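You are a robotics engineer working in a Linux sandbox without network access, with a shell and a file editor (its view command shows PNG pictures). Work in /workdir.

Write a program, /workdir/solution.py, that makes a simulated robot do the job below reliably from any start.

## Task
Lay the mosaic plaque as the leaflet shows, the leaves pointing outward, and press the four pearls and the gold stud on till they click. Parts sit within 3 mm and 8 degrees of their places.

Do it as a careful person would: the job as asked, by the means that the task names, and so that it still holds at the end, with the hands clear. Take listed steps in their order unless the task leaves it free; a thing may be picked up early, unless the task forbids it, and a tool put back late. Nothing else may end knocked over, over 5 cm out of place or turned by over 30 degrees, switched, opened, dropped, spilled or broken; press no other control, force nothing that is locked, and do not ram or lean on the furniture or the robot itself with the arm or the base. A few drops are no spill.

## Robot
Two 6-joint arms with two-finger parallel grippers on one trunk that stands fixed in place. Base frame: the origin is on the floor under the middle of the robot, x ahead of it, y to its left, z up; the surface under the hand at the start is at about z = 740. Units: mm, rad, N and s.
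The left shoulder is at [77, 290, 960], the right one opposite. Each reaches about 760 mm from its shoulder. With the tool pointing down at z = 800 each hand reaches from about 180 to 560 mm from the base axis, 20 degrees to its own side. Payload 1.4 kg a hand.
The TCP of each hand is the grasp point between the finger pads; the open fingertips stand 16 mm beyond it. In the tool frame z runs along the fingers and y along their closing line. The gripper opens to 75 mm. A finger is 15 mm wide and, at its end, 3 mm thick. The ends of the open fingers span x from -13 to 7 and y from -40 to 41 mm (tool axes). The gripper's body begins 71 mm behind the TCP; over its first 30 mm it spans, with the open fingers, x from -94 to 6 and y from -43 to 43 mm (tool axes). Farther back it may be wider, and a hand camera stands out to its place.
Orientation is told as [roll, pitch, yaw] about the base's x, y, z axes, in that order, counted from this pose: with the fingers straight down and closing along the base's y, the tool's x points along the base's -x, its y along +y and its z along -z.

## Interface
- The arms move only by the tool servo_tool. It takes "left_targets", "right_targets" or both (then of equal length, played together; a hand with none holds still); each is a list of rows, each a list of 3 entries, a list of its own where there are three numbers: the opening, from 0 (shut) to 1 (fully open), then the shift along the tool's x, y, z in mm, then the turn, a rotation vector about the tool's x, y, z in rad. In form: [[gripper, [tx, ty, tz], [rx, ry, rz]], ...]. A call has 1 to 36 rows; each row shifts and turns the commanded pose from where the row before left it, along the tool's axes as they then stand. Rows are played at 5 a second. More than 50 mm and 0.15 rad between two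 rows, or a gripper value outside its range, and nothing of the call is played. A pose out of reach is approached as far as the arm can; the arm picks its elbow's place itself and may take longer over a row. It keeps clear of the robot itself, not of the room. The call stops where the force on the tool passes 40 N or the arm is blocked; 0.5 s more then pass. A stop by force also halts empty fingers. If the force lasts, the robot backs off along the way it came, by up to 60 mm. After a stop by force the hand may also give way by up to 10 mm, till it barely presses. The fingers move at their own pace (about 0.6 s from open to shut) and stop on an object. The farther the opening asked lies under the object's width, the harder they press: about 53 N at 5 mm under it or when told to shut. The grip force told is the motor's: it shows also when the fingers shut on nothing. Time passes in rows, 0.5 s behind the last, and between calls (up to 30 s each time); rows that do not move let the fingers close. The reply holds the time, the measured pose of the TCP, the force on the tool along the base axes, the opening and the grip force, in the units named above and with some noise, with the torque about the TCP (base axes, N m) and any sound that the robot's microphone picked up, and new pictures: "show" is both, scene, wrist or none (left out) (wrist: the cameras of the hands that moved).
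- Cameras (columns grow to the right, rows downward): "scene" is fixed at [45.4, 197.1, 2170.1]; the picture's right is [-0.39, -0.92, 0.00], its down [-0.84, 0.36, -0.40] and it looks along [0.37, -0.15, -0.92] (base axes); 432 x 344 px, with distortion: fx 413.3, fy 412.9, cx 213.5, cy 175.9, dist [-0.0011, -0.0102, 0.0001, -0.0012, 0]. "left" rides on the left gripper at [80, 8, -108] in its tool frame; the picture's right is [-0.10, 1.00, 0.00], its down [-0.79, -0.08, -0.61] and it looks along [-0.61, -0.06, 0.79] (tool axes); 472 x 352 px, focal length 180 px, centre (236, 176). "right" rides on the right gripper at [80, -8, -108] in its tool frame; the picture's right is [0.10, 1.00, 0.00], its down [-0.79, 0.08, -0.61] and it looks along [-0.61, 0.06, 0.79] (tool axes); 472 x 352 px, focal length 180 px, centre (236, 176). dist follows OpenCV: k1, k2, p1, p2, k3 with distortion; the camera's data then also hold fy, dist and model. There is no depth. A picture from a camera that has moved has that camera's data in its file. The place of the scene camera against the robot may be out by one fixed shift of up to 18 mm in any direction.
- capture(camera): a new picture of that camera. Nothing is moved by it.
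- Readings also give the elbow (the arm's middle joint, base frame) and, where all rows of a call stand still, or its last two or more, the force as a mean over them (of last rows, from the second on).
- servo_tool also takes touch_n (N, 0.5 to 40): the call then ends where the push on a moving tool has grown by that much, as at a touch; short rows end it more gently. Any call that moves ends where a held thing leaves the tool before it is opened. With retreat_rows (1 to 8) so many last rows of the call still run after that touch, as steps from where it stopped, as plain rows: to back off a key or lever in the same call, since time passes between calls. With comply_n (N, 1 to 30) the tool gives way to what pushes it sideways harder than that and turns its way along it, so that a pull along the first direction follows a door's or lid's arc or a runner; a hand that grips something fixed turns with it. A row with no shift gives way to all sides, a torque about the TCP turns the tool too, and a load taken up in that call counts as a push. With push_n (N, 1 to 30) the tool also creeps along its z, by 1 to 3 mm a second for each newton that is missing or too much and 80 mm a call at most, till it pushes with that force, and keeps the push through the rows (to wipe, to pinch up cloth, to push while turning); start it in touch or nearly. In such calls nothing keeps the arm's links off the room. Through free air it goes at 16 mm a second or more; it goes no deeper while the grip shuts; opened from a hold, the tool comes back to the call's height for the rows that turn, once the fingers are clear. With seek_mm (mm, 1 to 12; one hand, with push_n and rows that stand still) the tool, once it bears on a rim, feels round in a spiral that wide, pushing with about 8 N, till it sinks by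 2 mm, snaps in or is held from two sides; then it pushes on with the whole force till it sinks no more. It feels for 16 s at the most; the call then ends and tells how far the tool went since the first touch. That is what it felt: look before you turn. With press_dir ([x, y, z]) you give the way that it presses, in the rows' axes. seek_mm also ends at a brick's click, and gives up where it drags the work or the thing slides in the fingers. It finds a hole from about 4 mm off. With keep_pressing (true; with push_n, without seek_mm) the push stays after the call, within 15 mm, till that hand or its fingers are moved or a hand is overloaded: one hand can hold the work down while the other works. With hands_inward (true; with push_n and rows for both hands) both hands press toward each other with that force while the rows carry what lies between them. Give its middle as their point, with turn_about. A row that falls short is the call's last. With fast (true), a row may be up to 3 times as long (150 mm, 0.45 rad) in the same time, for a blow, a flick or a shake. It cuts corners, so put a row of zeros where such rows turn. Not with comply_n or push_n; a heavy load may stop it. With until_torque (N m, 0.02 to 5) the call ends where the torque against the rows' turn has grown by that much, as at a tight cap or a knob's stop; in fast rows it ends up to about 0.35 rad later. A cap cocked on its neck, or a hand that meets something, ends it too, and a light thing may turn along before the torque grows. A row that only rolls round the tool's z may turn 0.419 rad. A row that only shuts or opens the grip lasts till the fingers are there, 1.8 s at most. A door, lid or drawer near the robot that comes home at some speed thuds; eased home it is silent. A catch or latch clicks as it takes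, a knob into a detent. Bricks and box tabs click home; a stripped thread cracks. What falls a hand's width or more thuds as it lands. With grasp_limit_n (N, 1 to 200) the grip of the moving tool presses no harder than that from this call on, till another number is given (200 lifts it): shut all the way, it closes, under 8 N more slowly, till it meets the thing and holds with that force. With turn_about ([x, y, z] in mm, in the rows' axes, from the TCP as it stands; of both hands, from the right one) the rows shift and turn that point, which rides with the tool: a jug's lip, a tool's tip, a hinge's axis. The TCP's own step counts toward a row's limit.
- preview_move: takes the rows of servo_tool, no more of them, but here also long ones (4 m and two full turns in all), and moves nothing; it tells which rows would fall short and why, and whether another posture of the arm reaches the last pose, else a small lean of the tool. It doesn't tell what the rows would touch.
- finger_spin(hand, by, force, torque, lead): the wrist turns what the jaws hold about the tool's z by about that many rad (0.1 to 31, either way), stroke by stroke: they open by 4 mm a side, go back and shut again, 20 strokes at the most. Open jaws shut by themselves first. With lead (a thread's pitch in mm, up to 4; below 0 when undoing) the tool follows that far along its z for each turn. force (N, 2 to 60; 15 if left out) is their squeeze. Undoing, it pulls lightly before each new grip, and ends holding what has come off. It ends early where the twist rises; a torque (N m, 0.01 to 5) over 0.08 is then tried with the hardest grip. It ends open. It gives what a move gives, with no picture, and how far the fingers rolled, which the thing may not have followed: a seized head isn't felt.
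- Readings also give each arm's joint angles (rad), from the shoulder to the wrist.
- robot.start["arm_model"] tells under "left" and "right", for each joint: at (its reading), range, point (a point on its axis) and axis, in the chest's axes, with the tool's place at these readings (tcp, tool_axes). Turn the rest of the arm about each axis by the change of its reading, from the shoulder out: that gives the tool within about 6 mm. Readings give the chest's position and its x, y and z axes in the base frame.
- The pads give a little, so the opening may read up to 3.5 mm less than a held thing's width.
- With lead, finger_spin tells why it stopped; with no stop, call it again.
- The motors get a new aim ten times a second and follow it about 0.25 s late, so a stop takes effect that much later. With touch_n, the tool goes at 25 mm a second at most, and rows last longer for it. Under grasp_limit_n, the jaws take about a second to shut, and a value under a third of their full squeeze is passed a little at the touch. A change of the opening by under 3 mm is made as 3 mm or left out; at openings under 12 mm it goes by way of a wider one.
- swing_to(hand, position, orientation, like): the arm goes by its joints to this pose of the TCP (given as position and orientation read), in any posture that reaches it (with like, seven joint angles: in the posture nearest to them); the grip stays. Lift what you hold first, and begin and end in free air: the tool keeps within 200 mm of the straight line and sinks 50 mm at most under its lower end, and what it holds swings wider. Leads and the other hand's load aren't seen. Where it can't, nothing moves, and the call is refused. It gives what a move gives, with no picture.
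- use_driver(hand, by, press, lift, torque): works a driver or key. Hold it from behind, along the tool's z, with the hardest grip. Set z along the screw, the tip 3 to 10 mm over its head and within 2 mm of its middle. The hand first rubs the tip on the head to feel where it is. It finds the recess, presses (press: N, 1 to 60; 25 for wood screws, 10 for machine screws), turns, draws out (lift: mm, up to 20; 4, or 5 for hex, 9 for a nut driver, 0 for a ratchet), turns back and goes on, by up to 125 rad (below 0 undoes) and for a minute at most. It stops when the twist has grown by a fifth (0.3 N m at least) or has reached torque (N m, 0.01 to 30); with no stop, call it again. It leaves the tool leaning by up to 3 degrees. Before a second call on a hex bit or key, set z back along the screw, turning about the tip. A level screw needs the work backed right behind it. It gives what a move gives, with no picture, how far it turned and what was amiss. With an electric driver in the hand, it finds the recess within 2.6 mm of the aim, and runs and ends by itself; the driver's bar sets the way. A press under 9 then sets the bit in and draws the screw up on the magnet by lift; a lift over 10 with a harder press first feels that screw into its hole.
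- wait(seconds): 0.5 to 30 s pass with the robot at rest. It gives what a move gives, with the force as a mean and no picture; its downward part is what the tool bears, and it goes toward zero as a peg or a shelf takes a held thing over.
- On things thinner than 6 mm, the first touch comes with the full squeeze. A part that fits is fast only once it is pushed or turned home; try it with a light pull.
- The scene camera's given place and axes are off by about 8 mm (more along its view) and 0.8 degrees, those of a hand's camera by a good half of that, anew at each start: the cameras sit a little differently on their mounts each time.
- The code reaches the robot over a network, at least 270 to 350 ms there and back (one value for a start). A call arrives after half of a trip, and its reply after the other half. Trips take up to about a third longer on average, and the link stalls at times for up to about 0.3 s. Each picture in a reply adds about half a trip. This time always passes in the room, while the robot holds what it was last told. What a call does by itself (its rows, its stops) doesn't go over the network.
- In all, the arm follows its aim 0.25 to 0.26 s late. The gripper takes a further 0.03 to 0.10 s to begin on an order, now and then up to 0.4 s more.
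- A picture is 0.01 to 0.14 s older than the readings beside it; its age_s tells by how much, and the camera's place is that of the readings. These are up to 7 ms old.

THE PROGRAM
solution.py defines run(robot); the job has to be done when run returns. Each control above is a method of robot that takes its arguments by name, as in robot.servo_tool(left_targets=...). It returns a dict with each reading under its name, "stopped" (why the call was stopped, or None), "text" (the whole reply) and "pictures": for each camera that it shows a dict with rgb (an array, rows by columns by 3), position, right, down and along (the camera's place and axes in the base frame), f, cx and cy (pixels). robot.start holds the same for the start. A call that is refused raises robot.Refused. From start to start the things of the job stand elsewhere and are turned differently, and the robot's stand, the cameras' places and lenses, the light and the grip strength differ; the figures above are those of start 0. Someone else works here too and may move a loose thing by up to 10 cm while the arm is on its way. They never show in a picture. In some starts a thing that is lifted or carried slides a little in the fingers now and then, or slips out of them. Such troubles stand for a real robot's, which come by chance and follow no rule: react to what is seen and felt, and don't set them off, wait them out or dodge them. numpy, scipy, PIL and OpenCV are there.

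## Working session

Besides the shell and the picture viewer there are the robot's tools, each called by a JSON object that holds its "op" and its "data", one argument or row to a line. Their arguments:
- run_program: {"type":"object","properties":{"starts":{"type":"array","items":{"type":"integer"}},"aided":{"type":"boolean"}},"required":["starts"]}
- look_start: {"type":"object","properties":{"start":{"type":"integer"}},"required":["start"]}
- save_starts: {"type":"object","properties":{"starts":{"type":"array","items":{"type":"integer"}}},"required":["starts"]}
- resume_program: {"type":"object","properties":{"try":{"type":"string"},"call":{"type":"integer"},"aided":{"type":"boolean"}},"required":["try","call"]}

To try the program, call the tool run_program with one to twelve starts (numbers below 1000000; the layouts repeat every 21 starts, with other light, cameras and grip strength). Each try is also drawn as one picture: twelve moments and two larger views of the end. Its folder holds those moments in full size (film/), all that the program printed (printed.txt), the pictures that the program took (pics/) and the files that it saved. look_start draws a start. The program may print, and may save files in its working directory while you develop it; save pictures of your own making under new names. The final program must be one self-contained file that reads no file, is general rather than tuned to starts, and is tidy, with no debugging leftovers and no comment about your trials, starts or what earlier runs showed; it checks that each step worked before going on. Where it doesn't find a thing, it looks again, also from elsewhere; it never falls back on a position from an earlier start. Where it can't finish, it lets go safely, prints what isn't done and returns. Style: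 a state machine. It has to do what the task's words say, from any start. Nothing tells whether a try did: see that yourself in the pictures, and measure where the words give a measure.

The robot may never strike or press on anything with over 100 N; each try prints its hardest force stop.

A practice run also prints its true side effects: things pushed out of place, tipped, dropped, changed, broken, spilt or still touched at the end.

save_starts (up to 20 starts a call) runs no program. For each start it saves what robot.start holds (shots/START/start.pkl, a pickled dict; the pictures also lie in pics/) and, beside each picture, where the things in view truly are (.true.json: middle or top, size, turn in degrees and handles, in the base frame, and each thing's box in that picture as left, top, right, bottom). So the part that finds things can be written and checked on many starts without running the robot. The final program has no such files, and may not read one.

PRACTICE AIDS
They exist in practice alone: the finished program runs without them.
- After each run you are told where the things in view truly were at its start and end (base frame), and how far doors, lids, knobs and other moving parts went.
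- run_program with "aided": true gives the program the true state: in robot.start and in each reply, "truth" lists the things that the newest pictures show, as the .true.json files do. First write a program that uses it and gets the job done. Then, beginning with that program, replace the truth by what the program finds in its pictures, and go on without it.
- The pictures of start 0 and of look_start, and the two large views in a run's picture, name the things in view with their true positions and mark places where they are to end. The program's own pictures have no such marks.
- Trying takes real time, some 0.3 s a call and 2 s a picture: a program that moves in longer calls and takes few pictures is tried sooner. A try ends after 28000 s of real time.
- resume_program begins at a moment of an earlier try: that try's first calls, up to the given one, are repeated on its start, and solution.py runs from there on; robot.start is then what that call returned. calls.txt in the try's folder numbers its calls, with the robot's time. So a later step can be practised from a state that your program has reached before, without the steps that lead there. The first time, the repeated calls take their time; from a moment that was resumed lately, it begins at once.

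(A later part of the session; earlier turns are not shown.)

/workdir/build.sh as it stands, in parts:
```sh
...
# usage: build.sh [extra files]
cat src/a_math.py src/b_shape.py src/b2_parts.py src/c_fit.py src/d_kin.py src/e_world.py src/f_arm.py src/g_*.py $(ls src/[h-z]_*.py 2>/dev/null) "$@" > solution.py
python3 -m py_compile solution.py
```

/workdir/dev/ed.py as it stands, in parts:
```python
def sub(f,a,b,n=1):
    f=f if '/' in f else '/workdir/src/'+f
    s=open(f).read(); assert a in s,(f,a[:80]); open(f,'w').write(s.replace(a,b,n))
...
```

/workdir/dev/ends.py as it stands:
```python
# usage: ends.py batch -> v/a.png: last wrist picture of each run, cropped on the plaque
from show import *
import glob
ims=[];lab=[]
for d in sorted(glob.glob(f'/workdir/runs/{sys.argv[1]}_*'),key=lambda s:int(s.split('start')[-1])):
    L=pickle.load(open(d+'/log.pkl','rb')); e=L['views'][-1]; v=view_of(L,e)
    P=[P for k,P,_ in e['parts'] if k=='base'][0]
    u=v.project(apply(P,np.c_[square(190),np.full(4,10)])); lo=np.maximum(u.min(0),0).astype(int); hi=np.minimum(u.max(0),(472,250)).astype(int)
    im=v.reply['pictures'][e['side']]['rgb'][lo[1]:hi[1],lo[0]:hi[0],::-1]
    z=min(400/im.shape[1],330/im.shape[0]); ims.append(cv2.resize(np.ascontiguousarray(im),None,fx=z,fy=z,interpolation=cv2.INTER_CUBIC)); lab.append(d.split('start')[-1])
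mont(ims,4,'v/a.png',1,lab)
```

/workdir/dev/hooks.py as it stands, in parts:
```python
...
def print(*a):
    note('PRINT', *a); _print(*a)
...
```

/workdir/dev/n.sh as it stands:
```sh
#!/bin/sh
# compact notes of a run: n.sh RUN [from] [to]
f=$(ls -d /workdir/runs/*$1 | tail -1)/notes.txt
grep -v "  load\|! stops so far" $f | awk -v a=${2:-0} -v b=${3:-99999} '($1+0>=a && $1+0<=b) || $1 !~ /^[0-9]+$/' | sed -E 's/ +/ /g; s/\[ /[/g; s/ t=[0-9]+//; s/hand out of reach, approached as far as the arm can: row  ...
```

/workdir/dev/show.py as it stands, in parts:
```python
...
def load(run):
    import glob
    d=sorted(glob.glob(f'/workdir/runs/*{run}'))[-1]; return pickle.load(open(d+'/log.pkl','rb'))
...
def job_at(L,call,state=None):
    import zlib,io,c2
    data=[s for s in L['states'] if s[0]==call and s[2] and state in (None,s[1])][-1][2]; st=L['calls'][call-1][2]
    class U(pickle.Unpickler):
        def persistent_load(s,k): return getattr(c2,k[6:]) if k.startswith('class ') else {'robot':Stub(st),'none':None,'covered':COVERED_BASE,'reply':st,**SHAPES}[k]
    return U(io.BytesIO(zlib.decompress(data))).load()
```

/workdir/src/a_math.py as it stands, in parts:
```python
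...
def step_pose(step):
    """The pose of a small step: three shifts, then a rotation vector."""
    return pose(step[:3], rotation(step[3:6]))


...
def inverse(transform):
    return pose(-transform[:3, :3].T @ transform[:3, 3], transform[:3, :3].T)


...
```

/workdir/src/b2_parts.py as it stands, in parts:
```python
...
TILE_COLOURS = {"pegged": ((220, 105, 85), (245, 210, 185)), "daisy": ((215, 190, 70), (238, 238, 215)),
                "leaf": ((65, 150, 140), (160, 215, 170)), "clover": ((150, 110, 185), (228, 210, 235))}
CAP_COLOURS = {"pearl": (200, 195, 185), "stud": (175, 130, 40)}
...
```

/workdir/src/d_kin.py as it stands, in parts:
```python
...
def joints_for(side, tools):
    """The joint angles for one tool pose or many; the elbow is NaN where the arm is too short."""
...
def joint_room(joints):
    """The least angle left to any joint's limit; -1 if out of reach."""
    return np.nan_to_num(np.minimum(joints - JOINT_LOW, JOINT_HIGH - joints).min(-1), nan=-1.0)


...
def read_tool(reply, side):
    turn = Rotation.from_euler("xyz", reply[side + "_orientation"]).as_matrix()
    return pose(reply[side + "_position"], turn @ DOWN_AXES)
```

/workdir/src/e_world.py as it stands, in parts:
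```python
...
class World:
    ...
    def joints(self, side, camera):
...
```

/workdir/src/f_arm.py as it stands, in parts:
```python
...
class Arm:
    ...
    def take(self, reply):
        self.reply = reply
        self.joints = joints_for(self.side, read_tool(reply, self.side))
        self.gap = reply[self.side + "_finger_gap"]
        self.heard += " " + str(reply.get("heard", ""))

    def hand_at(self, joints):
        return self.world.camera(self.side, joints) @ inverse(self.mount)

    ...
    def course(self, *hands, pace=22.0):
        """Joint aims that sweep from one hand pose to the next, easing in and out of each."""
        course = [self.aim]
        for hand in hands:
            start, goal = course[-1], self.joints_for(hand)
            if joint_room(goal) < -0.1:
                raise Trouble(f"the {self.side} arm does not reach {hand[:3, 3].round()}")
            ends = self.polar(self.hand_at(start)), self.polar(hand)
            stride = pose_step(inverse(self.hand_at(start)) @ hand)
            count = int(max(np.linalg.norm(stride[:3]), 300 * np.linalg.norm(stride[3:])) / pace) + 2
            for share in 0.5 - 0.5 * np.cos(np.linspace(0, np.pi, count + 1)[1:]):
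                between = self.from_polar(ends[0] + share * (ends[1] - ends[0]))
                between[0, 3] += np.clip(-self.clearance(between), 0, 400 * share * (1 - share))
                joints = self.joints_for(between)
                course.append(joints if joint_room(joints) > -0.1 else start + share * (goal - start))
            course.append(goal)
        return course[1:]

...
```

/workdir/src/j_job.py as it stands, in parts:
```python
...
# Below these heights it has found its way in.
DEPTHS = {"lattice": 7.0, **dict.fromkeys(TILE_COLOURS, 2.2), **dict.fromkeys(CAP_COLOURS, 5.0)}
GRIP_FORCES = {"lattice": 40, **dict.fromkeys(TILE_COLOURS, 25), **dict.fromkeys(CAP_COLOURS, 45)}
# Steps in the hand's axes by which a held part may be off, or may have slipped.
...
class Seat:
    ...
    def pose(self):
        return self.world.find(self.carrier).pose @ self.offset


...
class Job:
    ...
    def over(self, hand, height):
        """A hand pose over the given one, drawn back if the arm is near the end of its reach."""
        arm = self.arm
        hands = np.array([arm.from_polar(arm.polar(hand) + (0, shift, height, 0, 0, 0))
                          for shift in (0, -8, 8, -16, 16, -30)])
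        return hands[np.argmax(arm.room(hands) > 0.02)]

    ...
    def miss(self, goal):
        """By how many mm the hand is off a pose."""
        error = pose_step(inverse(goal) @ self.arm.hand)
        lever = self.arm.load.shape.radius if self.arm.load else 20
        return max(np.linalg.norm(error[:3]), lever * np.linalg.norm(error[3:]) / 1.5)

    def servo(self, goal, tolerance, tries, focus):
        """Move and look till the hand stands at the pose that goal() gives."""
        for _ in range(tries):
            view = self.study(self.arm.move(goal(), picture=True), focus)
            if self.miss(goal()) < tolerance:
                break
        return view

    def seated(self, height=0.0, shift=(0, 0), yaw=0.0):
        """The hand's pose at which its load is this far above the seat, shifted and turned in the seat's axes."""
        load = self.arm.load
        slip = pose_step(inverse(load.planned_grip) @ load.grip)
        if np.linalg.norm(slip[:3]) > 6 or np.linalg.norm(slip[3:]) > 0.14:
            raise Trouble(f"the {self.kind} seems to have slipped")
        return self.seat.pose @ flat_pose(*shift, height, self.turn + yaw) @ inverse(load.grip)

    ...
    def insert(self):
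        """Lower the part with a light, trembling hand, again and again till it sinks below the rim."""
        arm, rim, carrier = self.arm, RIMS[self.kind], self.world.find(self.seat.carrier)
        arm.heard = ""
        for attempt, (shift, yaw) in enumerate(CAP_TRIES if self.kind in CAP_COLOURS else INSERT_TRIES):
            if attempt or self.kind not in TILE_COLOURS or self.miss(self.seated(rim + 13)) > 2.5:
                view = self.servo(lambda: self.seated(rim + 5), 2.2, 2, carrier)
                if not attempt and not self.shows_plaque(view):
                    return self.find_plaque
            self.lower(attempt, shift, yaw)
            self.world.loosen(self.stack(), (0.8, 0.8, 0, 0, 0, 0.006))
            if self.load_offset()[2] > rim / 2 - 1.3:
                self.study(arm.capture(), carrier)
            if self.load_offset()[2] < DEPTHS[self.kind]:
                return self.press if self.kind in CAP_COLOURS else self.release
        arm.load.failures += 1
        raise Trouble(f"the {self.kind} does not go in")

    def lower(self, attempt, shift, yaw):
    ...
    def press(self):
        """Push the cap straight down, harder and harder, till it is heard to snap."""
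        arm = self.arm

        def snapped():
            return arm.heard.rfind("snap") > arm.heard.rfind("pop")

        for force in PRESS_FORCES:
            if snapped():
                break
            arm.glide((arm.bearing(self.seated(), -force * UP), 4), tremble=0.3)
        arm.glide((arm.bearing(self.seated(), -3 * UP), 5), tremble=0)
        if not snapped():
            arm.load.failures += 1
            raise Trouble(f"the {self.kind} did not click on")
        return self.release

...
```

```bash
cd /workdir/dev; cat > t106.py <<'E'
from show import *
for r,c in (('029_start113',172),('025_start24',258),('027_start2',176)):
    L=load(r); n,kw,rep=L['calls'][c-1]; s='left' if 'left_targets' in kw else 'right'; T=read_tool(L['calls'][c-2][2],s)
    print(r)
    for k,(_,a,b) in enumerate(kw[s+'_targets'][:26]):
        T=T@step_pose(np.r_[a,b])
        if k%2==0 and (k>3 if c!=176 else k>12): print(k+1,joints_for(s,T),T[:3,3].round())
E
python3 t106.py
```

```text
029_start113
5 [ 0.1   1.19 -0.88  1.49  0.02  0.12] [ 475. -251.  814.]
7 [ 0.11  1.21 -0.91  1.5   0.02  0.1 ] [ 476. -247.  814.]
9 [ 0.13  1.24 -0.97  1.54  0.01  0.07] [ 478. -239.  814.]
11 [ 0.17  1.3  -1.08  1.59 -0.    0.01] [ 481. -228.  814.]
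13 [ 0.2   1.2  -0.89  1.47  0.   -0.09] [ 479. -221.  812.]
15 [ 0.24  1.2  -0.9   1.46 -0.01 -0.19] [ 480. -206.  810.]
17 [ 0.3   1.21 -0.91  1.44 -0.02 -0.31] [ 482. -188.  809.]
19 [ 0.36  1.21 -0.92  1.43 -0.03 -0.44] [ 483. -167.  808.]
21 [ 0.43  1.22 -0.93  1.42 -0.05 -0.57] [ 485. -143.  807.]
23 [ 0.5   1.22 -0.94  1.4  -0.06 -0.72] [ 485. -116.  806.]
25 [ 0.57  1.23 -0.96  1.39 -0.08 -0.87] [483. -86. 806.]
025_start24
5 [-0.38  0.37  0.06  1.22  0.03 -0.28] [ 337. -420.  920.]
7 [-0.35  0.51 -0.1   1.27  0.06 -0.16] [ 368. -409.  913.]
9 [-0.3   0.68 -0.31  1.35  0.11 -0.02] [ 407. -389.  904.]
11 [-0.24  0.87 -0.58  1.44  0.18  0.16] [ 451. -359.  893.]
13 [-0.17  1.09 -0.93  1.55  0.27  0.36] [ 495. -316.  881.]
15 [-0.08  1.08 -0.89  1.38  0.27  0.59] [ 534. -270.  870.]
17 [ 0.03  0.8  -0.39  0.88  0.18  0.81] [ 549. -223.  868.]
19 [ 0.13  0.92 -0.51  0.83  0.21  1.05] [ 580. -161.  854.]
21 [ 0.21  1.03 -0.63  0.77  0.25  1.29] [601. -99. 842.]
23 [ 0.29  1.13 -0.74  0.73  0.28  1.49] [611. -44. 831.]
25 [ 0.25  1.39 -1.2   1.05  0.46  1.49] [608. -43. 826.]
027_start2
15 [-0.44  0.96 -0.63  1.2  -0.36 -0.96] [448.  15. 872.]
17 [-0.31  0.84 -0.49  1.18 -0.31 -0.75] [459.  91. 885.]
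19 [-0.24  1.01 -0.76  1.46 -0.2  -0.63] [463. 142. 873.]
21 [-0.14  0.99 -0.73  1.52 -0.11 -0.48] [456. 206. 876.]
23 [-0.02  0.8  -0.45  1.4  -0.05 -0.28] [437. 273. 888.]
25 [ 0.1   0.63 -0.23  1.3  -0.01 -0.1 ] [410. 327. 899.]
```

```bash
cd /workdir/dev; cp -r ../src ../src_v29; cat > p1.py <<'E'
from ed import *
sub('f_arm.py', '''                joints = self.joints_for(between)
                course.append(joints if joint_room(joints) > -0.1 else start + share * (goal - start))
''', '''                # Where a joint would pass its limit, the course gives way toward the one that is straight in the joints.
                straight = start + share * (goal - start)
                options = np.linspace(self.joints_for(between), straight, 11)
                course.append(next((joints for joints in options if joint_room(joints) > 0.01), straight))
''')
sub('f_arm.py', 'Where a joint would pass its limit, the course gives way toward the one that is straight in the joints.',
    'Near a joint\'s limit, the course gives way toward the one that is straight in the joints.')
sub('j_job.py', '''DEPTHS = {"lattice": 7.0, **dict.fromkeys(TILE_COLOURS, 2.2), **dict.fromkeys(CAP_COLOURS, 5.0)}
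''', '''DEPTHS = {"lattice": 7.0, **dict.fromkeys(TILE_COLOURS, 2.2), "pearl": 4.8, "stud": 2.8}
# Heights over the rim at which a part is lined up; a tile's shadow would pass for its wall if it were lower.
HOVERS = {"lattice": 5.0, **dict.fromkeys(TILE_COLOURS, 13.0), **dict.fromkeys(CAP_COLOURS, 5.0)}
''')
sub('j_job.py', '''            if attempt or self.kind not in TILE_COLOURS or self.miss(self.seated(rim + 13)) > 2.5:
                view = self.servo(lambda: self.seated(rim + 5), 2.2, 2, carrier)
''', '''            if attempt or self.miss(self.seated(hover)) > 2.5:
                view = self.servo(lambda: self.seated(hover), 2.2, 2, carrier)
''')
sub('j_job.py', '''        arm.heard = ""
        for attempt''', '''        arm.heard, hover = "", rim + HOVERS[self.kind]
        for attempt''')
sub('j_job.py', '''        """Push the cap straight down, harder and harder, till it is heard to snap."""
        arm = self.arm
''', '''        """Push the cap straight down, harder and harder, till it is heard to snap or slides off its peg."""
        arm, start = self.arm, self.arm.hand
''')
sub('j_job.py', '''            if snapped():
                break
''', '''            if snapped() or np.linalg.norm((arm.hand - start)[:2, 3]) > 6:
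                break
''')
E
python3 p1.py; cd ..; ./build.sh dev/hooks.py; grep -n -A22 "def insert" src/j_job.py | head -24; cd dev; cat > t107.py <<'E'
from show import *
L=load('029_start113'); j=job_at(L,167,'choose'); arm=j.arms['right']; arm.take(L['calls'][170][2]); arm.aim=arm.joints
g=[e for e in L['views'] if e['call']==176 or e['call']==177]; goal=g[-1]['camera']@inverse(g[-1]['mount'])
C=np.array(arm.course(j.over(arm.hand,10),pose((480,150,815),goal[:3,:3])))
print(joint_room(C).round(2)); print(np.array([arm.hand_at(q)[2,3] for q in C]).round())
E
python3 t107.py
```

```text
452:    def insert(self):
453-        """Lower the part with a light, trembling hand, again and again till it sinks below the rim."""
454-        arm, rim, carrier = self.arm, RIMS[self.kind], self.world.find(self.seat.carrier)
455-        arm.heard, hover = "", rim + HOVERS[self.kind]
456-        for attempt, (shift, yaw) in enumerate(CAP_TRIES if self.kind in CAP_COLOURS else INSERT_TRIES):
457-            if attempt or self.miss(self.seated(hover)) > 2.5:
458-                view = self.servo(lambda: self.seated(hover), 2.2, 2, carrier)
459-                if not attempt and not self.shows_plaque(view):
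460-                    return self.find_plaque
461-            self.lower(attempt, shift, yaw)
462-            self.world.loosen(self.stack(), (0.8, 0.8, 0, 0, 0, 0.006))
463-            if self.load_offset()[2] > rim / 2 - 1.3:
464-                self.study(arm.capture(), carrier)
465-            if self.load_offset()[2] < DEPTHS[self.kind]:
466-                return self.press if self.kind in CAP_COLOURS else self.release
467-        arm.load.failures += 1
468-        raise Trouble(f"the {self.kind} does not go in")
469-
470-    def lower(self, attempt, shift, yaw):
471-        arm, rim = self.arm, RIMS[self.kind]
472-        centre = shift * unit(arm.mount[:3, 3] * (1, 0, 0) @ arm.hand[:3, :3].T @ self.seat.pose[:3, :2])
473-
474-        def pushing(height, at=0):Traceback (most recent call last):
  File "/workdir/dev/t107.py", line 4, in <module>
    C=np.array(arm.course(j.over(arm.hand,10),pose((480,150,815),goal[:3,:3])))
               ~~~~~~~~~~^^^^^^^^^^^^^^^^^^^^^^^^^^^^^^^^^^^^^^^^^^^^^^^^^^^^^
  File "/workdir/src/f_arm.py", line 87, in course
    raise Trouble(f"the {self.side} arm does not reach {hand[:3, 3].round()}")
c2.Trouble: the right arm does not reach [480. 150. 815.]
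```

```bash
cd /workdir/dev; cat > t107.py <<'E'
from show import *
L=load('029_start113'); j=job_at(L,167,'choose'); arm=j.arms['right']; arm.take(L['calls'][170][2]); arm.aim=arm.joints
T=read_tool(arm.reply,'right')
for _,a,b in L['calls'][171][1]['right_targets']: T=T@step_pose(np.r_[a,b])
goal=arm.hand_at(joints_for('right',T))
C=np.array(arm.course(j.over(arm.hand,10),goal))
print(joint_room(C).round(2)); print(np.array([arm.hand_at(q)[2,3] for q in C]).round())
E
python3 t107.py
```

```text
[0.13 0.11 0.11 0.11 0.11 0.1  0.09 0.07 0.05 0.03 0.02 0.02 0.13 0.14 0.14 0.15 0.15 0.15 0.16 0.16 0.17 0.17 0.18 0.18 0.19 0.19 0.2  0.2  0.21 0.21 0.14 0.14 0.15 0.17 0.19 0.2  0.21 0.22 0.23
 0.23 0.23]
[794. 799. 799. 799. 799. 799. 800. 800. 800. 800. 800. 800. 799. 799. 798. 798. 799. 799. 799. 799. 800. 800. 801. 801. 802. 803. 803. 804. 805. 806. 809. 810. 810. 810. 811. 811. 811. 811. 811.
 811. 811.]
```

{"op": "run_program", "data": {
  "starts": [211,213,216,218,220,222,223,225,226,227,228,229]
}}

```text
start 211: the program ran to its end; ended at 1307 s after 254 calls; force stops 0; side effects: none; picture: runs/030_start211/film.png
truly, at the start (base frame, mm): plaque base middle [507.0, 74.0, 755.0], turned -93.0 degrees; mosaic lattice middle [593.0, 345.0, 762.0], turned -83.0 degrees; daisy tile middle [527.0, -167.0, 756.0], turned 7.0 degrees; daisy tile middle [415.0, -307.0, 753.0], turned 145.0 degrees; daisy tile middle [673.0, -270.0, 756.0], turned -114.0 degrees; daisy tile middle [593.0, -101.0, 756.0], turned -7.0 degrees; leaf tile middle [363.0, -144.0, 748.0], turned 61.0 degrees; leaf tile middle [527.0, -299.0, 756.0], turned -92.0 degrees; leaf tile middle [593.0, -233.0, 756.0], turned -85.0 degrees; leaf tile middle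 [669.0, -126.0, 756.0], turned -109.0 degrees; clover tile middle [461.0, -167.0, 756.0], turned -84.0 degrees; clover tile middle [350.0, -229.0, 748.0], turned 16.0 degrees; clover tile middle [527.0, -101.0, 756.0], turned -84.0 degrees; clover tile middle [593.0, -167.0, 756.0], turned 180.0 degrees; pegged tile middle [527.0, -233.0, 760.0], turned -91.0 degrees; corner pearl middle [447.0, 405.0, 755.0], turned -173.0 degrees
truly, at the end (base frame, mm): plaque base middle [507.0, 74.0, 755.0], turned -93.0 degrees; mosaic lattice middle [507.0, 74.0, 760.0], turned -93.0 degrees; daisy tile middle [475.0, 46.0, 766.0], turned -3.0 degrees; daisy tile middle [538.0, 102.0, 766.0], turned -93.0 degrees; daisy tile middle [534.0, 42.0, 766.0], turned -93.0 degrees; daisy tile middle [479.0, 105.0, 766.0], turned -3.0 degrees; leaf tile middle [503.0, 14.0, 766.0], turned 177.0 degrees; leaf tile middle [447.0, 77.0, 766.0], turned 86.0 degrees; leaf tile middle [510.0, 133.0, 766.0], turned -3.0 degrees; leaf tile middle [566.0, 70.0, 766.0], turned -93.0 degrees; clover tile middle [451.0, 137.0, 766.0], turned -94.0 degrees; clover tile middle [569.0, 130.0, 766.0], turned 176.0 degrees; clover tile middle [444.0, 18.0, 766.0], turned -93.0 degrees; clover tile middle [562.0, 11.0, 766.0], turned 176.0 degrees; pegged tile middle [508.0, 74.0, 770.0], turned -94.0 degrees; corner pearl middle [583.0, -13.0, 771.0], turned 162.0 degrees
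approach: the leaf is not where it was
grasp: the leaf has gone out of sight
The plaque is laid.
calls 254 views 192 cpu 99

start 213: the program ran to its end; ended at 1406 s after 280 calls; force stops 0; side effects: none; picture: runs/030_start213/film.png
truly, at the start (base frame, mm): plaque base middle [444.0, 200.0, 755.0], turned -87.0 degrees; mosaic lattice middle [545.0, 440.0, 762.0], turned -90.0 degrees; daisy tile middle [477.0, -67.0, 756.0], turned 7.0 degrees; daisy tile middle [293.0, -147.0, 748.0], turned 170.0 degrees; daisy tile middle [536.0, -221.0, 756.0], turned -9.0 degrees; daisy tile middle [564.0, 33.0, 756.0], turned -103.0 degrees; leaf tile middle [411.0, -1.0, 756.0], turned -178.0 degrees; leaf tile middle [651.0, -210.0, 754.0], turned -133.0 degrees; leaf tile middle [543.0, -133.0, 756.0], turned -85.0 degrees; leaf tile middle [609.0, -67.0, 756.0], turned -95.0 degrees; clover tile middle [261.0, 30.0, 748.0], turned 101.0 degrees; clover tile middle [366.0, -224.0, 754.0], turned -165.0 degrees; clover tile middle [477.0, -1.0, 756.0], turned -84.0 degrees; clover tile middle [543.0, -67.0, 756.0], turned 180.0 degrees; pegged tile middle [477.0, -133.0, 760.0], turned -91.0 degrees; corner pearl middle [406.0, 502.0, 755.0], turned 121.0 degrees
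truly, at the end (base frame, mm): plaque base middle [444.0, 200.0, 755.0], turned -87.0 degrees; mosaic lattice middle [444.0, 200.0, 760.0], turned -177.0 degrees; daisy tile middle [475.0, 172.0, 766.0], turned 3.0 degrees; daisy tile middle [413.0, 228.0, 766.0], turned -87.0 degrees; daisy tile middle [416.0, 168.0, 766.0], turned 93.0 degrees; daisy tile middle [472.0, 231.0, 766.0], turned -87.0 degrees; leaf tile middle [503.0, 203.0, 766.0], turned -87.0 degrees; leaf tile middle [447.0, 140.0, 766.0], turned -177.0 degrees; leaf tile middle [385.0, 196.0, 766.0], turned 93.0 degrees; leaf tile middle [441.0, 259.0, 766.0], turned 3.0 degrees; clover tile middle [381.0, 256.0, 766.0], turned 3.0 degrees; clover tile middle [500.0, 262.0, 766.0], turned -177.0 degrees; clover tile middle [507.0, 144.0, 766.0], turned -87.0 degrees; clover tile middle [388.0, 137.0, 766.0], turned -177.0 degrees; pegged tile middle [444.0, 201.0, 770.0], turned -87.0 degrees; corner pearl middle [367.0, 113.0, 771.0], turned 63.0 degrees
The plaque is laid.
calls 280 views 198 cpu 100

start 216: the program ran to its end; ended at 1185 s after 226 calls; force stops 0; side effects: none; picture: runs/030_start216/film.png
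truly, at the start (base frame, mm): plaque base middle [472.0, 179.0, 755.0], turned -84.0 degrees; mosaic lattice middle [545.0, 440.0, 762.0], turned -90.0 degrees; daisy tile middle [477.0, -67.0, 756.0], turned 7.0 degrees; daisy tile middle [338.0, -173.0, 748.0], turned -154.0 degrees; daisy tile middle [543.0, -199.0, 756.0], turned 8.0 degrees; daisy tile middle [543.0, -1.0, 756.0], turned -7.0 degrees; leaf tile middle [244.0, 13.0, 748.0], turned 176.0 degrees; leaf tile middle [477.0, -199.0, 756.0], turned -92.0 degrees; leaf tile middle [628.0, -175.0, 756.0], turned 21.0 degrees; leaf tile middle [609.0, -67.0, 756.0], turned -95.0 degrees; clover tile middle [411.0, -67.0, 756.0], turned -84.0 degrees; clover tile middle [411.0, -199.0, 756.0], turned -179.0 degrees; clover tile middle [477.0, -1.0, 756.0], turned -84.0 degrees; clover tile middle [543.0, -67.0, 756.0], turned 180.0 degrees; pegged tile middle [477.0, -133.0, 760.0], turned -91.0 degrees; corner pearl middle [431.0, 519.0, 755.0], turned 102.0 degrees
truly, at the end (base frame, mm): plaque base middle [472.0, 179.0, 755.0], turned -84.0 degrees; mosaic lattice middle [472.0, 178.0, 760.0], turned -174.0 degrees; daisy tile middle [505.0, 152.0, 766.0], turned 6.0 degrees; daisy tile middle [440.0, 205.0, 766.0], turned -84.0 degrees; daisy tile middle [446.0, 146.0, 766.0], turned 6.0 degrees; daisy tile middle [499.0, 211.0, 766.0], turned 6.0 degrees; leaf tile middle [466.0, 238.0, 766.0], turned 6.0 degrees; leaf tile middle [531.0, 185.0, 766.0], turned -84.0 degrees; leaf tile middle [478.0, 120.0, 766.0], turned -174.0 degrees; leaf tile middle [413.0, 173.0, 766.0], turned 96.0 degrees; clover tile middle [525.0, 244.0, 766.0], turned -84.0 degrees; clover tile middle [407.0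, 232.0, 766.0], turned -84.0 degrees; clover tile middle [537.0, 126.0, 766.0], turned -84.0 degrees; clover tile middle [419.0, 113.0, 766.0], turned -174.0 degrees; pegged tile middle [472.0, 178.0, 770.0], turned -84.0 degrees; corner pearl middle [562.0, 105.0, 771.0], turned 47.0 degrees
The plaque is laid.
calls 226 views 166 cpu 99

start 218: the program ran to its end; ended at 1690 s after 328 calls; force stops 0; side effects: none; picture: runs/030_start218/film.png
truly, at the start (base frame, mm): plaque base middle [451.0, 148.0, 755.0], turned -8.0 degrees; mosaic lattice middle [545.0, 390.0, 762.0], turned -90.0 degrees; daisy tile middle [477.0, -117.0, 756.0], turned 7.0 degrees; daisy tile middle [337.0, -244.0, 748.0], turned -25.0 degrees; daisy tile middle [543.0, -249.0, 756.0], turned 8.0 degrees; daisy tile middle [543.0, -51.0, 756.0], turned -7.0 degrees; leaf tile middle [244.0, -68.0, 748.0], turned 65.0 degrees; leaf tile middle [477.0, -249.0, 756.0], turned -92.0 degrees; leaf tile middle [543.0, -183.0, 756.0], turned -85.0 degrees; leaf tile middle [609.0, -117.0, 756.0], turned -95.0 degrees; clover tile middle [406.0, -81.0, 756.0], turned -180.0 degrees; clover tile middle [411.0, -249.0, 756.0], turned -179.0 degrees; clover tile middle [427.0, -11.0, 755.0], turned 167.0 degrees; clover tile middle [543.0, -117.0, 756.0], turned 180.0 degrees; pegged tile middle [634.0, -254.0, 760.0], turned 62.0 degrees; corner pearl middle [429.0, 467.0, 755.0], turned 45.0 degrees
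truly, at the end (base frame, mm): plaque base middle [451.0, 148.0, 755.0], turned -8.0 degrees; mosaic lattice middle [451.0, 148.0, 760.0], turned 172.0 degrees; daisy tile middle [477.0, 115.0, 766.0], turned -8.0 degrees; daisy tile middle [484.0, 173.0, 766.0], turned -8.0 degrees; daisy tile middle [418.0, 122.0, 766.0], turned 82.0 degrees; daisy tile middle [425.0, 181.0, 766.0], turned -8.0 degrees; leaf tile middle [443.0, 89.0, 766.0], turned 172.0 degrees; leaf tile middle [392.0, 156.0, 766.0], turned 82.0 degrees; leaf tile middle [510.0, 140.0, 766.0], turned -98.0 degrees; leaf tile middle [459.0, 207.0, 766.0], turned -8.0 degrees; clover tile middle [518.0, 199.0, 766.0], turned 172.0 degrees; clover tile middle [502.0, 81.0, 766.0], turned 172.0 degrees; clover tile middle [400.0, 215.0, 766.0], turned 172.0 degrees; clover tile middle [384.0, 97.0, 766.0], turned 172.0 degrees; pegged tile middle [451.0, 149.0, 770.0], turned 82.0 degrees; corner pearl middle [522.0, 56.0, 771.0], turned 0.0 degrees
approach: the pearl is not where it was
approach: the pearl is not where it was
approach: the pearl is not where it was
grasp: the daisy has gone out of sight
grasp: the clover has gone out of sight
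The plaque is laid.
calls 328 views 234 cpu 140

start 220: the program ran to its end; ended at 1204 s after 238 calls; force stops 0; side effects: none; picture: runs/030_start220/film.png
truly, at the start (base frame, mm): plaque base middle [461.0, 122.0, 755.0], turned -81.0 degrees; mosaic lattice middle [548.0, 383.0, 762.0], turned -93.0 degrees; daisy tile middle [477.0, -117.0, 756.0], turned 7.0 degrees; daisy tile middle [411.0, -183.0, 756.0], turned 0.0 degrees; daisy tile middle [595.0, -266.0, 756.0], turned -116.0 degrees; daisy tile middle [573.0, -41.0, 756.0], turned 102.0 degrees; leaf tile middle [411.0, -51.0, 756.0], turned -178.0 degrees; leaf tile middle [445.0, -275.0, 756.0], turned 101.0 degrees; leaf tile middle [543.0, -183.0, 756.0], turned -85.0 degrees; leaf tile middle [652.0, -98.0, 754.0], turned -94.0 degrees; clover tile middle [288.0, -105.0, 748.0], turned 93.0 degrees; clover tile middle [357.0, -273.0, 748.0], turned 46.0 degrees; clover tile middle [477.0, -51.0, 756.0], turned -84.0 degrees; clover tile middle [543.0, -117.0, 756.0], turned 180.0 degrees; pegged tile middle [477.0, -183.0, 760.0], turned -91.0 degrees; corner pearl middle [400.0, 465.0, 755.0], turned 145.0 degrees
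truly, at the end (base frame, mm): plaque base middle [461.0, 122.0, 755.0], turned -81.0 degrees; mosaic lattice middle [461.0, 122.0, 760.0], turned -171.0 degrees; daisy tile middle [486.0, 155.0, 766.0], turned 9.0 degrees; daisy tile middle [436.0, 88.0, 766.0], turned 9.0 degrees; daisy tile middle [495.0, 97.0, 766.0], turned -81.0 degrees; daisy tile middle [427.0, 147.0, 766.0], turned 99.0 degrees; leaf tile middle [520.0, 130.0, 766.0], turned -81.0 degrees; leaf tile middle [402.0, 113.0, 766.0], turned 99.0 degrees; leaf tile middle [452.0, 180.0, 766.0], turned 9.0 degrees; leaf tile middle [469.0, 63.0, 766.0], turned -171.0 degrees; clover tile middle [393.0, 172.0, 766.0], turned 99.0 degrees; clover tile middle [528.0, 72.0, 766.0], turned 8.0 degrees; clover tile middle [511.0, 189.0, 766.0], turned -81.0 degrees; clover tile middle [411.0, 54.0, 766.0], turned -171.0 degrees; pegged tile middle [461.0, 122.0, 770.0], turned -82.0 degrees; corner pearl middle [368.0, 191.0, 771.0], turned 108.0 degrees
The plaque is laid.
calls 238 views 175 cpu 93

start 222: the program ran to its end; ended at 1468 s after 297 calls; force stops 0; side effects: none; picture: runs/030_start222/film.png
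truly, at the start (base frame, mm): plaque base middle [493.0, 79.0, 755.0], turned -79.0 degrees; mosaic lattice middle [595.0, 340.0, 762.0], turned -90.0 degrees; daisy tile middle [527.0, -167.0, 756.0], turned 7.0 degrees; daisy tile middle [461.0, -233.0, 756.0], turned 0.0 degrees; daisy tile middle [593.0, -299.0, 756.0], turned 8.0 degrees; daisy tile middle [593.0, -101.0, 756.0], turned -7.0 degrees; leaf tile middle [461.0, -101.0, 756.0], turned -178.0 degrees; leaf tile middle [527.0, -299.0, 756.0], turned -92.0 degrees; leaf tile middle [593.0, -233.0, 756.0], turned -85.0 degrees; leaf tile middle [659.0, -167.0, 756.0], turned -95.0 degrees; clover tile middle [346.0, -143.0, 748.0], turned -42.0 degrees; clover tile middle [461.0, -299.0, 756.0], turned -179.0 degrees; clover tile middle [527.0, -101.0, 756.0], turned -84.0 degrees; clover tile middle [593.0, -167.0, 756.0], turned 180.0 degrees; pegged tile middle [669.0, -294.0, 760.0], turned -140.0 degrees; corner pearl middle [476.0, 405.0, 755.0], turned 154.0 degrees
truly, at the end (base frame, mm): plaque base middle [493.0, 79.0, 755.0], turned -79.0 degrees; mosaic lattice middle [493.0, 79.0, 760.0], turned -169.0 degrees; daisy tile middle [469.0, 44.0, 766.0], turned 11.0 degrees; daisy tile middle [458.0, 102.0, 766.0], turned 11.0 degrees; daisy tile middle [517.0, 114.0, 766.0], turned 11.0 degrees; daisy tile middle [528.0, 55.0, 766.0], turned 11.0 degrees; leaf tile middle [551.0, 90.0, 766.0], turned -79.0 degrees; leaf tile middle [482.0, 137.0, 766.0], turned 11.0 degrees; leaf tile middle [435.0, 68.0, 766.0], turned 101.0 degrees; leaf tile middle [504.0, 20.0, 766.0], turned -169.0 degrees; clover tile middle [540.0, 149.0, 766.0], turned 10.0 degrees; clover tile middle [446.0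, 9.0, 766.0], turned -79.0 degrees; clover tile middle [423.0, 126.0, 766.0], turned -79.0 degrees; clover tile middle [562.0, 31.0, 766.0], turned -169.0 degrees; pegged tile middle [492.0, 79.0, 770.0], turned -79.0 degrees; corner pearl middle [428.0, -17.0, 771.0], turned 97.0 degrees
insert: the lattice does not go in
insert: the right arm does not reach [451.  96. 800.]
The plaque is laid.
calls 297 views 215 cpu 108

start 223: the program ran to its end; ended at 1232 s after 235 calls; force stops 0; side effects: none; picture: runs/030_start223/film.png
truly, at the start (base frame, mm): plaque base middle [434.0, 136.0, 755.0], turned 72.0 degrees; mosaic lattice middle [534.0, 396.0, 762.0], turned -92.0 degrees; daisy tile middle [471.0, -276.0, 756.0], turned 17.0 degrees; daisy tile middle [336.0, -165.0, 748.0], turned 83.0 degrees; daisy tile middle [543.0, -249.0, 756.0], turned 8.0 degrees; daisy tile middle [543.0, -51.0, 756.0], turned -7.0 degrees; leaf tile middle [319.0, -82.0, 748.0], turned -154.0 degrees; leaf tile middle [657.0, -237.0, 753.0], turned -72.0 degrees; leaf tile middle [543.0, -183.0, 756.0], turned -85.0 degrees; leaf tile middle [609.0, -117.0, 756.0], turned -95.0 degrees; clover tile middle [411.0, -117.0, 756.0], turned -84.0 degrees; clover tile middle [383.0, -258.0, 756.0], turned -94.0 degrees; clover tile middle [477.0, -51.0, 756.0], turned -84.0 degrees; clover tile middle [543.0, -117.0, 756.0], turned 180.0 degrees; pegged tile middle [477.0, -183.0, 760.0], turned -91.0 degrees; corner pearl middle [400.0, 479.0, 755.0], turned 178.0 degrees
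truly, at the end (base frame, mm): plaque base middle [434.0, 136.0, 755.0], turned 72.0 degrees; mosaic lattice middle [434.0, 136.0, 760.0], turned 162.0 degrees; daisy tile middle [453.0, 99.0, 766.0], turned 72.0 degrees; daisy tile middle [415.0, 174.0, 766.0], turned 162.0 degrees; daisy tile middle [397.0, 117.0, 766.0], turned 72.0 degrees; daisy tile middle [472.0, 155.0, 766.0], turned -18.0 degrees; leaf tile middle [491.0, 118.0, 766.0], turned -108.0 degrees; leaf tile middle [416.0, 80.0, 766.0], turned 162.0 degrees; leaf tile middle [378.0, 155.0, 766.0], turned 72.0 degrees; leaf tile middle [453.0, 193.0, 766.0], turned -18.0 degrees; clover tile middle [472.0, 61.0, 766.0], turned -108.0 degrees; clover tile middle [396.0, 211.0, 766.0], turned 71.0 degrees; clover tile middle [509.0, 174.0, 766.0], turned -18.0 degrees; clover tile middle [359.0, 98.0, 766.0], turned 162.0 degrees; pegged tile middle [435.0, 136.0, 770.0], turned -18.0 degrees; corner pearl middle [538.0, 189.0, 771.0], turned 141.0 degrees
The plaque is laid.
calls 235 views 174 cpu 89

start 225: the program ran to its end; ended at 1390 s after 276 calls; force stops 0; side effects: none; picture: runs/030_start225/film.png
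truly, at the start (base frame, mm): plaque base middle [483.0, -9.0, 755.0], turned -4.0 degrees; mosaic lattice middle [544.0, 242.0, 762.0], turned -90.0 degrees; daisy tile middle [477.0, -264.0, 756.0], turned 3.0 degrees; daisy tile middle [407.0, -326.0, 756.0], turned -4.0 degrees; daisy tile middle [493.0, -415.0, 756.0], turned 133.0 degrees; daisy tile middle [575.0, -173.0, 756.0], turned 138.0 degrees; leaf tile middle [268.0, -244.0, 748.0], turned 72.0 degrees; leaf tile middle [605.0, -406.0, 756.0], turned -97.0 degrees; leaf tile middle [538.0, -335.0, 756.0], turned -89.0 degrees; leaf tile middle [630.0, -273.0, 756.0], turned -101.0 degrees; clover tile middle [411.0, -260.0, 756.0], turned -88.0 degrees; clover tile middle [337.0, -423.0, 748.0], turned -48.0 degrees; clover tile middle [481.0, -198.0, 756.0], turned -87.0 degrees; clover tile middle [543.0, -269.0, 756.0], turned 176.0 degrees; pegged tile middle [472.0, -330.0, 760.0], turned -95.0 degrees; corner pearl middle [407.0, 319.0, 755.0], turned -180.0 degrees
truly, at the end (base frame, mm): plaque base middle [483.0, -9.0, 755.0], turned -4.0 degrees; mosaic lattice middle [483.0, -9.0, 760.0], turned -94.0 degrees; daisy tile middle [451.0, -37.0, 766.0], turned -4.0 degrees; daisy tile middle [515.0, 18.0, 766.0], turned -4.0 degrees; daisy tile middle [511.0, -41.0, 766.0], turned 176.0 degrees; daisy tile middle [456.0, 23.0, 766.0], turned 176.0 degrees; leaf tile middle [479.0, -68.0, 766.0], turned 176.0 degrees; leaf tile middle [542.0, -13.0, 766.0], turned -94.0 degrees; leaf tile middle [487.0, 50.0, 766.0], turned -4.0 degrees; leaf tile middle [424.0, -5.0, 766.0], turned 86.0 degrees; clover tile middle [420.0, -64.0, 766.0], turned -94.0 degrees; clover tile middle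 [547.0, 46.0, 766.0], turned 86.0 degrees; clover tile middle [538.0, -73.0, 766.0], turned -94.0 degrees; clover tile middle [428.0, 54.0, 766.0], turned 176.0 degrees; pegged tile middle [482.0, -9.0, 770.0], turned -94.0 degrees; corner pearl middle [407.0, 78.0, 771.0], turned 133.0 degrees
approach: the leaf is not where it was
approach: the stud is not where it was
insert: the stud does not go in
The plaque is laid.
calls 276 views 203 cpu 103

start 226: the program ran to its end; ended at 1250 s after 250 calls; force stops 0; side effects: none; picture: runs/030_start226/film.png
truly, at the start (base frame, mm): plaque base middle [409.0, 102.0, 755.0], turned 180.0 degrees; mosaic lattice middle [595.0, 340.0, 762.0], turned -90.0 degrees; daisy tile middle [527.0, -167.0, 756.0], turned 7.0 degrees; daisy tile middle [701.0, -233.0, 754.0], turned -83.0 degrees; daisy tile middle [451.0, -309.0, 756.0], turned -7.0 degrees; daisy tile middle [675.0, -342.0, 754.0], turned 141.0 degrees; leaf tile middle [327.0, -80.0, 748.0], turned 112.0 degrees; leaf tile middle [527.0, -299.0, 756.0], turned -92.0 degrees; leaf tile middle [626.0, -248.0, 756.0], turned 168.0 degrees; leaf tile middle [659.0, -167.0, 756.0], turned -95.0 degrees; clover tile middle [461.0, -167.0, 756.0], turned -84.0 degrees; clover tile middle [391.0, -217.0, 748.0], turned 92.0 degrees; clover tile middle [566.0, -98.0, 756.0], turned -98.0 degrees; clover tile middle [593.0, -167.0, 756.0], turned 180.0 degrees; pegged tile middle [527.0, -233.0, 760.0], turned -91.0 degrees; corner pearl middle [458.0, 418.0, 755.0], turned 180.0 degrees
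truly, at the end (base frame, mm): plaque base middle [409.0, 102.0, 755.0], turned 180.0 degrees; mosaic lattice middle [409.0, 102.0, 760.0], turned 180.0 degrees; daisy tile middle [439.0, 72.0, 766.0], turned 0.0 degrees; daisy tile middle [380.0, 132.0, 766.0], turned 90.0 degrees; daisy tile middle [379.0, 72.0, 766.0], turned 0.0 degrees; daisy tile middle [439.0, 131.0, 766.0], turned 0.0 degrees; leaf tile middle [409.0, 42.0, 766.0], turned 180.0 degrees; leaf tile middle [469.0, 101.0, 766.0], turned -90.0 degrees; leaf tile middle [350.0, 102.0, 766.0], turned 90.0 degrees; leaf tile middle [409.0, 161.0, 766.0], turned 0.0 degrees; clover tile middle [350.0, 43.0, 766.0], turned -90.0 degrees; clover tile middle [468.0, 161.0, 766.0], turned 90.0 degrees; clover tile middle [468.0, 42.0, 766.0], turned -90.0 degrees; clover tile middle [350.0, 161.0, 766.0], turned 180.0 degrees; pegged tile middle [408.0, 101.0, 770.0], turned -90.0 degrees; corner pearl middle [328.0, 184.0, 771.0], turned 97.0 degrees
The plaque is laid.
calls 250 views 189 cpu 92

start 227: the program ran to its end; ended at 1612 s after 311 calls; force stops 0; side effects: none; picture: runs/030_start227/film.png
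truly, at the start (base frame, mm): plaque base middle [411.0, -14.0, 755.0], turned 15.0 degrees; mosaic lattice middle [601.0, 249.0, 762.0], turned -87.0 degrees; daisy tile middle [527.0, -267.0, 756.0], turned 7.0 degrees; daisy tile middle [404.0, -299.0, 752.0], turned -12.0 degrees; daisy tile middle [593.0, -399.0, 756.0], turned 8.0 degrees; daisy tile middle [605.0, -178.0, 756.0], turned -89.0 degrees; leaf tile middle [447.0, -208.0, 756.0], turned 17.0 degrees; leaf tile middle [527.0, -399.0, 756.0], turned -92.0 degrees; leaf tile middle [675.0, -424.0, 756.0], turned 69.0 degrees; leaf tile middle [659.0, -267.0, 756.0], turned -95.0 degrees; clover tile middle [309.0, -211.0, 748.0], turned 119.0 degrees; clover tile middle [428.0, -401.0, 756.0], turned 78.0 degrees; clover tile middle [527.0, -201.0, 756.0], turned -84.0 degrees; clover tile middle [593.0, -267.0, 756.0], turned 180.0 degrees; pegged tile middle [527.0, -333.0, 760.0], turned -91.0 degrees; corner pearl middle [460.0, 320.0, 755.0], turned -177.0 degrees
truly, at the end (base frame, mm): plaque base middle [411.0, -14.0, 755.0], turned 15.0 degrees; mosaic lattice middle [411.0, -14.0, 760.0], turned -75.0 degrees; daisy tile middle [448.0, -35.0, 766.0], turned 15.0 degrees; daisy tile middle [432.0, 23.0, 766.0], turned 15.0 degrees; daisy tile middle [390.0, -50.0, 766.0], turned 15.0 degrees; daisy tile middle [375.0, 7.0, 766.0], turned -75.0 degrees; leaf tile middle [354.0, -29.0, 766.0], turned 105.0 degrees; leaf tile middle [469.0, 2.0, 766.0], turned -75.0 degrees; leaf tile middle [427.0, -71.0, 766.0], turned -165.0 degrees; leaf tile middle [396.0, 44.0, 766.0], turned 15.0 degrees; clover tile middle [338.0, 29.0, 766.0], turned 105.0 degrees; clover tile middle [369.0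, -86.0, 766.0], turned -165.0 degrees; clover tile middle [484.0, -55.0, 766.0], turned -165.0 degrees; clover tile middle [453.0, 59.0, 766.0], turned -165.0 degrees; pegged tile middle [410.0, -14.0, 770.0], turned -75.0 degrees; corner pearl middle [354.0, -114.0, 771.0], turned 119.0 degrees
approach: the pearl is not where it was
approach: the pearl is not where it was
approach: the pearl is not where it was
approach: the pearl is not where it was
approach: the daisy is not where it was
The plaque is laid.
calls 311 views 225 cpu 137

start 228: the program ran to its end; ended at 1054 s after 210 calls; force stops 0; side effects: none; picture: runs/030_start228/film.png
truly, at the start (base frame, mm): plaque base middle [461.0, 48.0, 755.0], turned -3.0 degrees; mosaic lattice middle [590.0, 287.0, 762.0], turned -89.0 degrees; daisy tile middle [527.0, -217.0, 756.0], turned 7.0 degrees; daisy tile middle [444.0, -245.0, 756.0], turned -163.0 degrees; daisy tile middle [607.0, -374.0, 756.0], turned 15.0 degrees; daisy tile middle [603.0, -126.0, 756.0], turned 124.0 degrees; leaf tile middle [461.0, -151.0, 756.0], turned -178.0 degrees; leaf tile middle [527.0, -349.0, 756.0], turned -92.0 degrees; leaf tile middle [705.0, -288.0, 753.0], turned 154.0 degrees; leaf tile middle [659.0, -217.0, 756.0], turned -95.0 degrees; clover tile middle [355.0, -129.0, 748.0], turned -34.0 degrees; clover tile middle [391.0, -369.0, 748.0], turned -170.0 degrees; clover tile middle [527.0, -151.0, 756.0], turned -84.0 degrees; clover tile middle [593.0, -217.0, 756.0], turned 180.0 degrees; pegged tile middle [527.0, -283.0, 760.0], turned -91.0 degrees; corner pearl middle [468.0, 373.0, 755.0], turned 49.0 degrees
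truly, at the end (base frame, mm): plaque base middle [461.0, 48.0, 755.0], turned -3.0 degrees; mosaic lattice middle [461.0, 47.0, 760.0], turned -93.0 degrees; daisy tile middle [489.0, 16.0, 766.0], turned -3.0 degrees; daisy tile middle [430.0, 19.0, 766.0], turned -93.0 degrees; daisy tile middle [492.0, 76.0, 766.0], turned 87.0 degrees; daisy tile middle [433.0, 78.0, 766.0], turned 177.0 degrees; leaf tile middle [458.0, -12.0, 766.0], turned 177.0 degrees; leaf tile middle [520.0, 44.0, 766.0], turned -93.0 degrees; leaf tile middle [401.0, 50.0, 766.0], turned 87.0 degrees; leaf tile middle [464.0, 107.0, 766.0], turned -3.0 degrees; clover tile middle [523.0, 104.0, 766.0], turned -3.0 degrees; clover tile middle [399.0, -9.0, 766.0], turned -93.0 degrees; clover tile middle [517.0, -15.0, 766.0], turned -93.0 degrees; clover tile middle [404.0, 109.0, 766.0], turned 177.0 degrees; pegged tile middle [461.0, 48.0, 770.0], turned -93.0 degrees; corner pearl middle [547.0, 126.0, 771.0], turned 25.0 degrees
grasp: the pearl has gone out of sight
The plaque is laid.
calls 210 views 161 cpu 78

start 229: the program ran to its end; ended at 1400 s after 283 calls; force stops 0; side effects: none; picture: runs/030_start229/film.png
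truly, at the start (base frame, mm): plaque base middle [466.0, 135.0, 755.0], turned 173.0 degrees; mosaic lattice middle [549.0, 382.0, 762.0], turned -91.0 degrees; daisy tile middle [477.0, -117.0, 756.0], turned 7.0 degrees; daisy tile middle [343.0, -185.0, 748.0], turned -22.0 degrees; daisy tile middle [543.0, -249.0, 756.0], turned 8.0 degrees; daisy tile middle [541.0, -37.0, 756.0], turned 86.0 degrees; leaf tile middle [411.0, -51.0, 756.0], turned -178.0 degrees; leaf tile middle [477.0, -249.0, 756.0], turned -92.0 degrees; leaf tile middle [543.0, -183.0, 756.0], turned -85.0 degrees; leaf tile middle [609.0, -117.0, 756.0], turned -95.0 degrees; clover tile middle [252.0, -52.0, 748.0], turned -166.0 degrees; clover tile middle [342.0, -266.0, 748.0], turned 167.0 degrees; clover tile middle [477.0, -51.0, 756.0], turned -84.0 degrees; clover tile middle [543.0, -117.0, 756.0], turned 180.0 degrees; pegged tile middle [649.0, -265.0, 759.0], turned -165.0 degrees; corner pearl middle [413.0, 461.0, 755.0], turned 179.0 degrees
truly, at the end (base frame, mm): plaque base middle [466.0, 135.0, 755.0], turned 173.0 degrees; mosaic lattice middle [465.0, 136.0, 760.0], turned 173.0 degrees; daisy tile middle [492.0, 103.0, 766.0], turned -7.0 degrees; daisy tile middle [440.0, 168.0, 766.0], turned -7.0 degrees; daisy tile middle [433.0, 110.0, 766.0], turned 83.0 degrees; daisy tile middle [499.0, 162.0, 766.0], turned 83.0 degrees; leaf tile middle [525.0, 129.0, 766.0], turned -97.0 degrees; leaf tile middle [407.0, 143.0, 766.0], turned 83.0 degrees; leaf tile middle [473.0, 195.0, 766.0], turned -7.0 degrees; leaf tile middle [459.0, 77.0, 766.0], turned 173.0 degrees; clover tile middle [414.0, 202.0, 766.0], turned 84.0 degrees; clover tile middle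 [518.0, 70.0, 766.0], turned 173.0 degrees; clover tile middle [532.0, 187.0, 766.0], turned -97.0 degrees; clover tile middle [400.0, 83.0, 766.0], turned 173.0 degrees; pegged tile middle [465.0, 136.0, 770.0], turned -7.0 degrees; corner pearl middle [557.0, 207.0, 771.0], turned 137.0 degrees
The plaque is laid.
calls 283 views 200 cpu 95
```

```bash
cd /workdir; python3 dev/ends.py 030; grep -c -i "snap" runs/030_start*/notes.txt | tr '\n' ' '; grep -i "pop" runs/030_start*/notes.txt; for r in 222 225; do echo == $r; W=900 dev/n.sh 030_start$r | grep "PRINT"; done; for r in 218 227; do echo == $r; W=330 dev/n.sh 030_start$r | grep "PRINT"; done
```

```text
runs/030_start211/notes.txt:5 runs/030_start213/notes.txt:5 runs/030_start216/notes.txt:5 runs/030_start218/notes.txt:5 runs/030_start220/notes.txt:5 runs/030_start222/notes.txt:5 runs/030_start223/notes.txt:5 runs/030_start225/notes.txt:5 runs/030_start226/notes.txt:5 runs/030_start227/notes.txt:5 runs/030_start228/notes.txt:5 runs/030_start229/notes.txt:5 == 222
26 None: approa<27 grasp<28 carry<32 insert<33 {35 lower 0 [-0. -0.7 8.3 0. ]} {39 lower 1 [1.3 1.2 12. 0.8]} {43 lower 2 [0.7 -0.9 8.9 -0.4]} {47 lower 3 [0.1 -0.5 8.3 0. ]} {51 lower 4 [0.2 -0.9 8.5 -0.1]} {52 PRINT insert: the lattice does not go in} recove<52 carry<54 set_do<54
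131 daisy: approa>131 grasp>132 carry>134 insert>135 {136 lower 0 [-0.7 -1.3 4.1 0. ]} {137 PRINT insert: the right arm does not reach [451. 96. 800.]} recove>137 carry>139 insert>140 {141 lower 0 [0.5 -0. -0.3 0. ]} releas>141 {142 sits da 1 93/90 z0.6 t2}
296 stud: finish<296 {297 PRINT The plaque is laid.} {297 PRINT calls 297 views 215 cpu 108}
== 225
136 leaf: approa<137 {138 PRINT approach: the leaf is not where it was} recove<138
218 stud: approa>218 {219 review stud [302. -0. 749.] k8 m0.32 } {219 PRINT approach: the stud is not where it was} recove>219
234 stud: approa<234 {235 review stud [305. -96. 748.] k0 m0.32 } grasp<235 carry<237 insert<238 {240 lower 0 [-1. 0.1 5.5 -0.1]} {243 lower 1 [0.3 -0.6 5. -0.2]} {247 lower 2 [-1.1 2. 5.6 -0.1]} {251 lower 3 [-0.5 -0.8 5.4 -0.2]} {252 PRINT insert: the stud does not go in} recove<252 carry<254 set_do<254
275 stud: finish<275 {276 PRINT The plaque is laid.} {276 PRINT calls 276 views 203 cpu 103}
== 218
96 pearl: approa<96 {97 review pearl [299. -2. 748.] k4 m0.18 } {97 PRINT approach: the pearl is not where it was} recove<97
104 pearl: approa<105 {107 review pearl [298. -1. 748.] k3 m0.15 } {107 PRINT approach: the pearl is not where it was} recove<107
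111 pearl: approa>111 {113 PRINT approach: the pearl is not where it was} recove>113
191 daisy: approa<192 grasp<193 {195 PRINT grasp: the daisy has gone out of sight} recove<195
266 leaf: approa<266 grasp<267 {269 PRINT grasp: the clover has gone out of sight} recove<269
327 stud: finish>327 {328 PRINT The plaque is laid.} {328 PRINT calls 328 views 234 cpu 140}
== 227
100 pearl: approa>101 {103 PRINT approach: the pearl is not where it was} recove>103
108 pearl: approa<108 {110 review pearl [347. 151. 752.] k21 m0.64 } {110 PRINT approach: the pearl is not where it was} recove<110
132 pearl: approa<132 {133 review pearl [349. 148. 748.] k3 m0.32 } {133 PRINT approach: the pearl is not where it was} recove<133
149 pearl: approa<149 {151 review pearl [349. 148. 748.] k3 m0.18 } {151 PRINT approach: the pearl is not where it was} recove<151
195 daisy: approa>195 {196 PRINT approach: the daisy is not where it was} recove>196
310 stud: finish>310 {311 PRINT The plaque is laid.} {311 PRINT calls 311 views 225 cpu 137}
```

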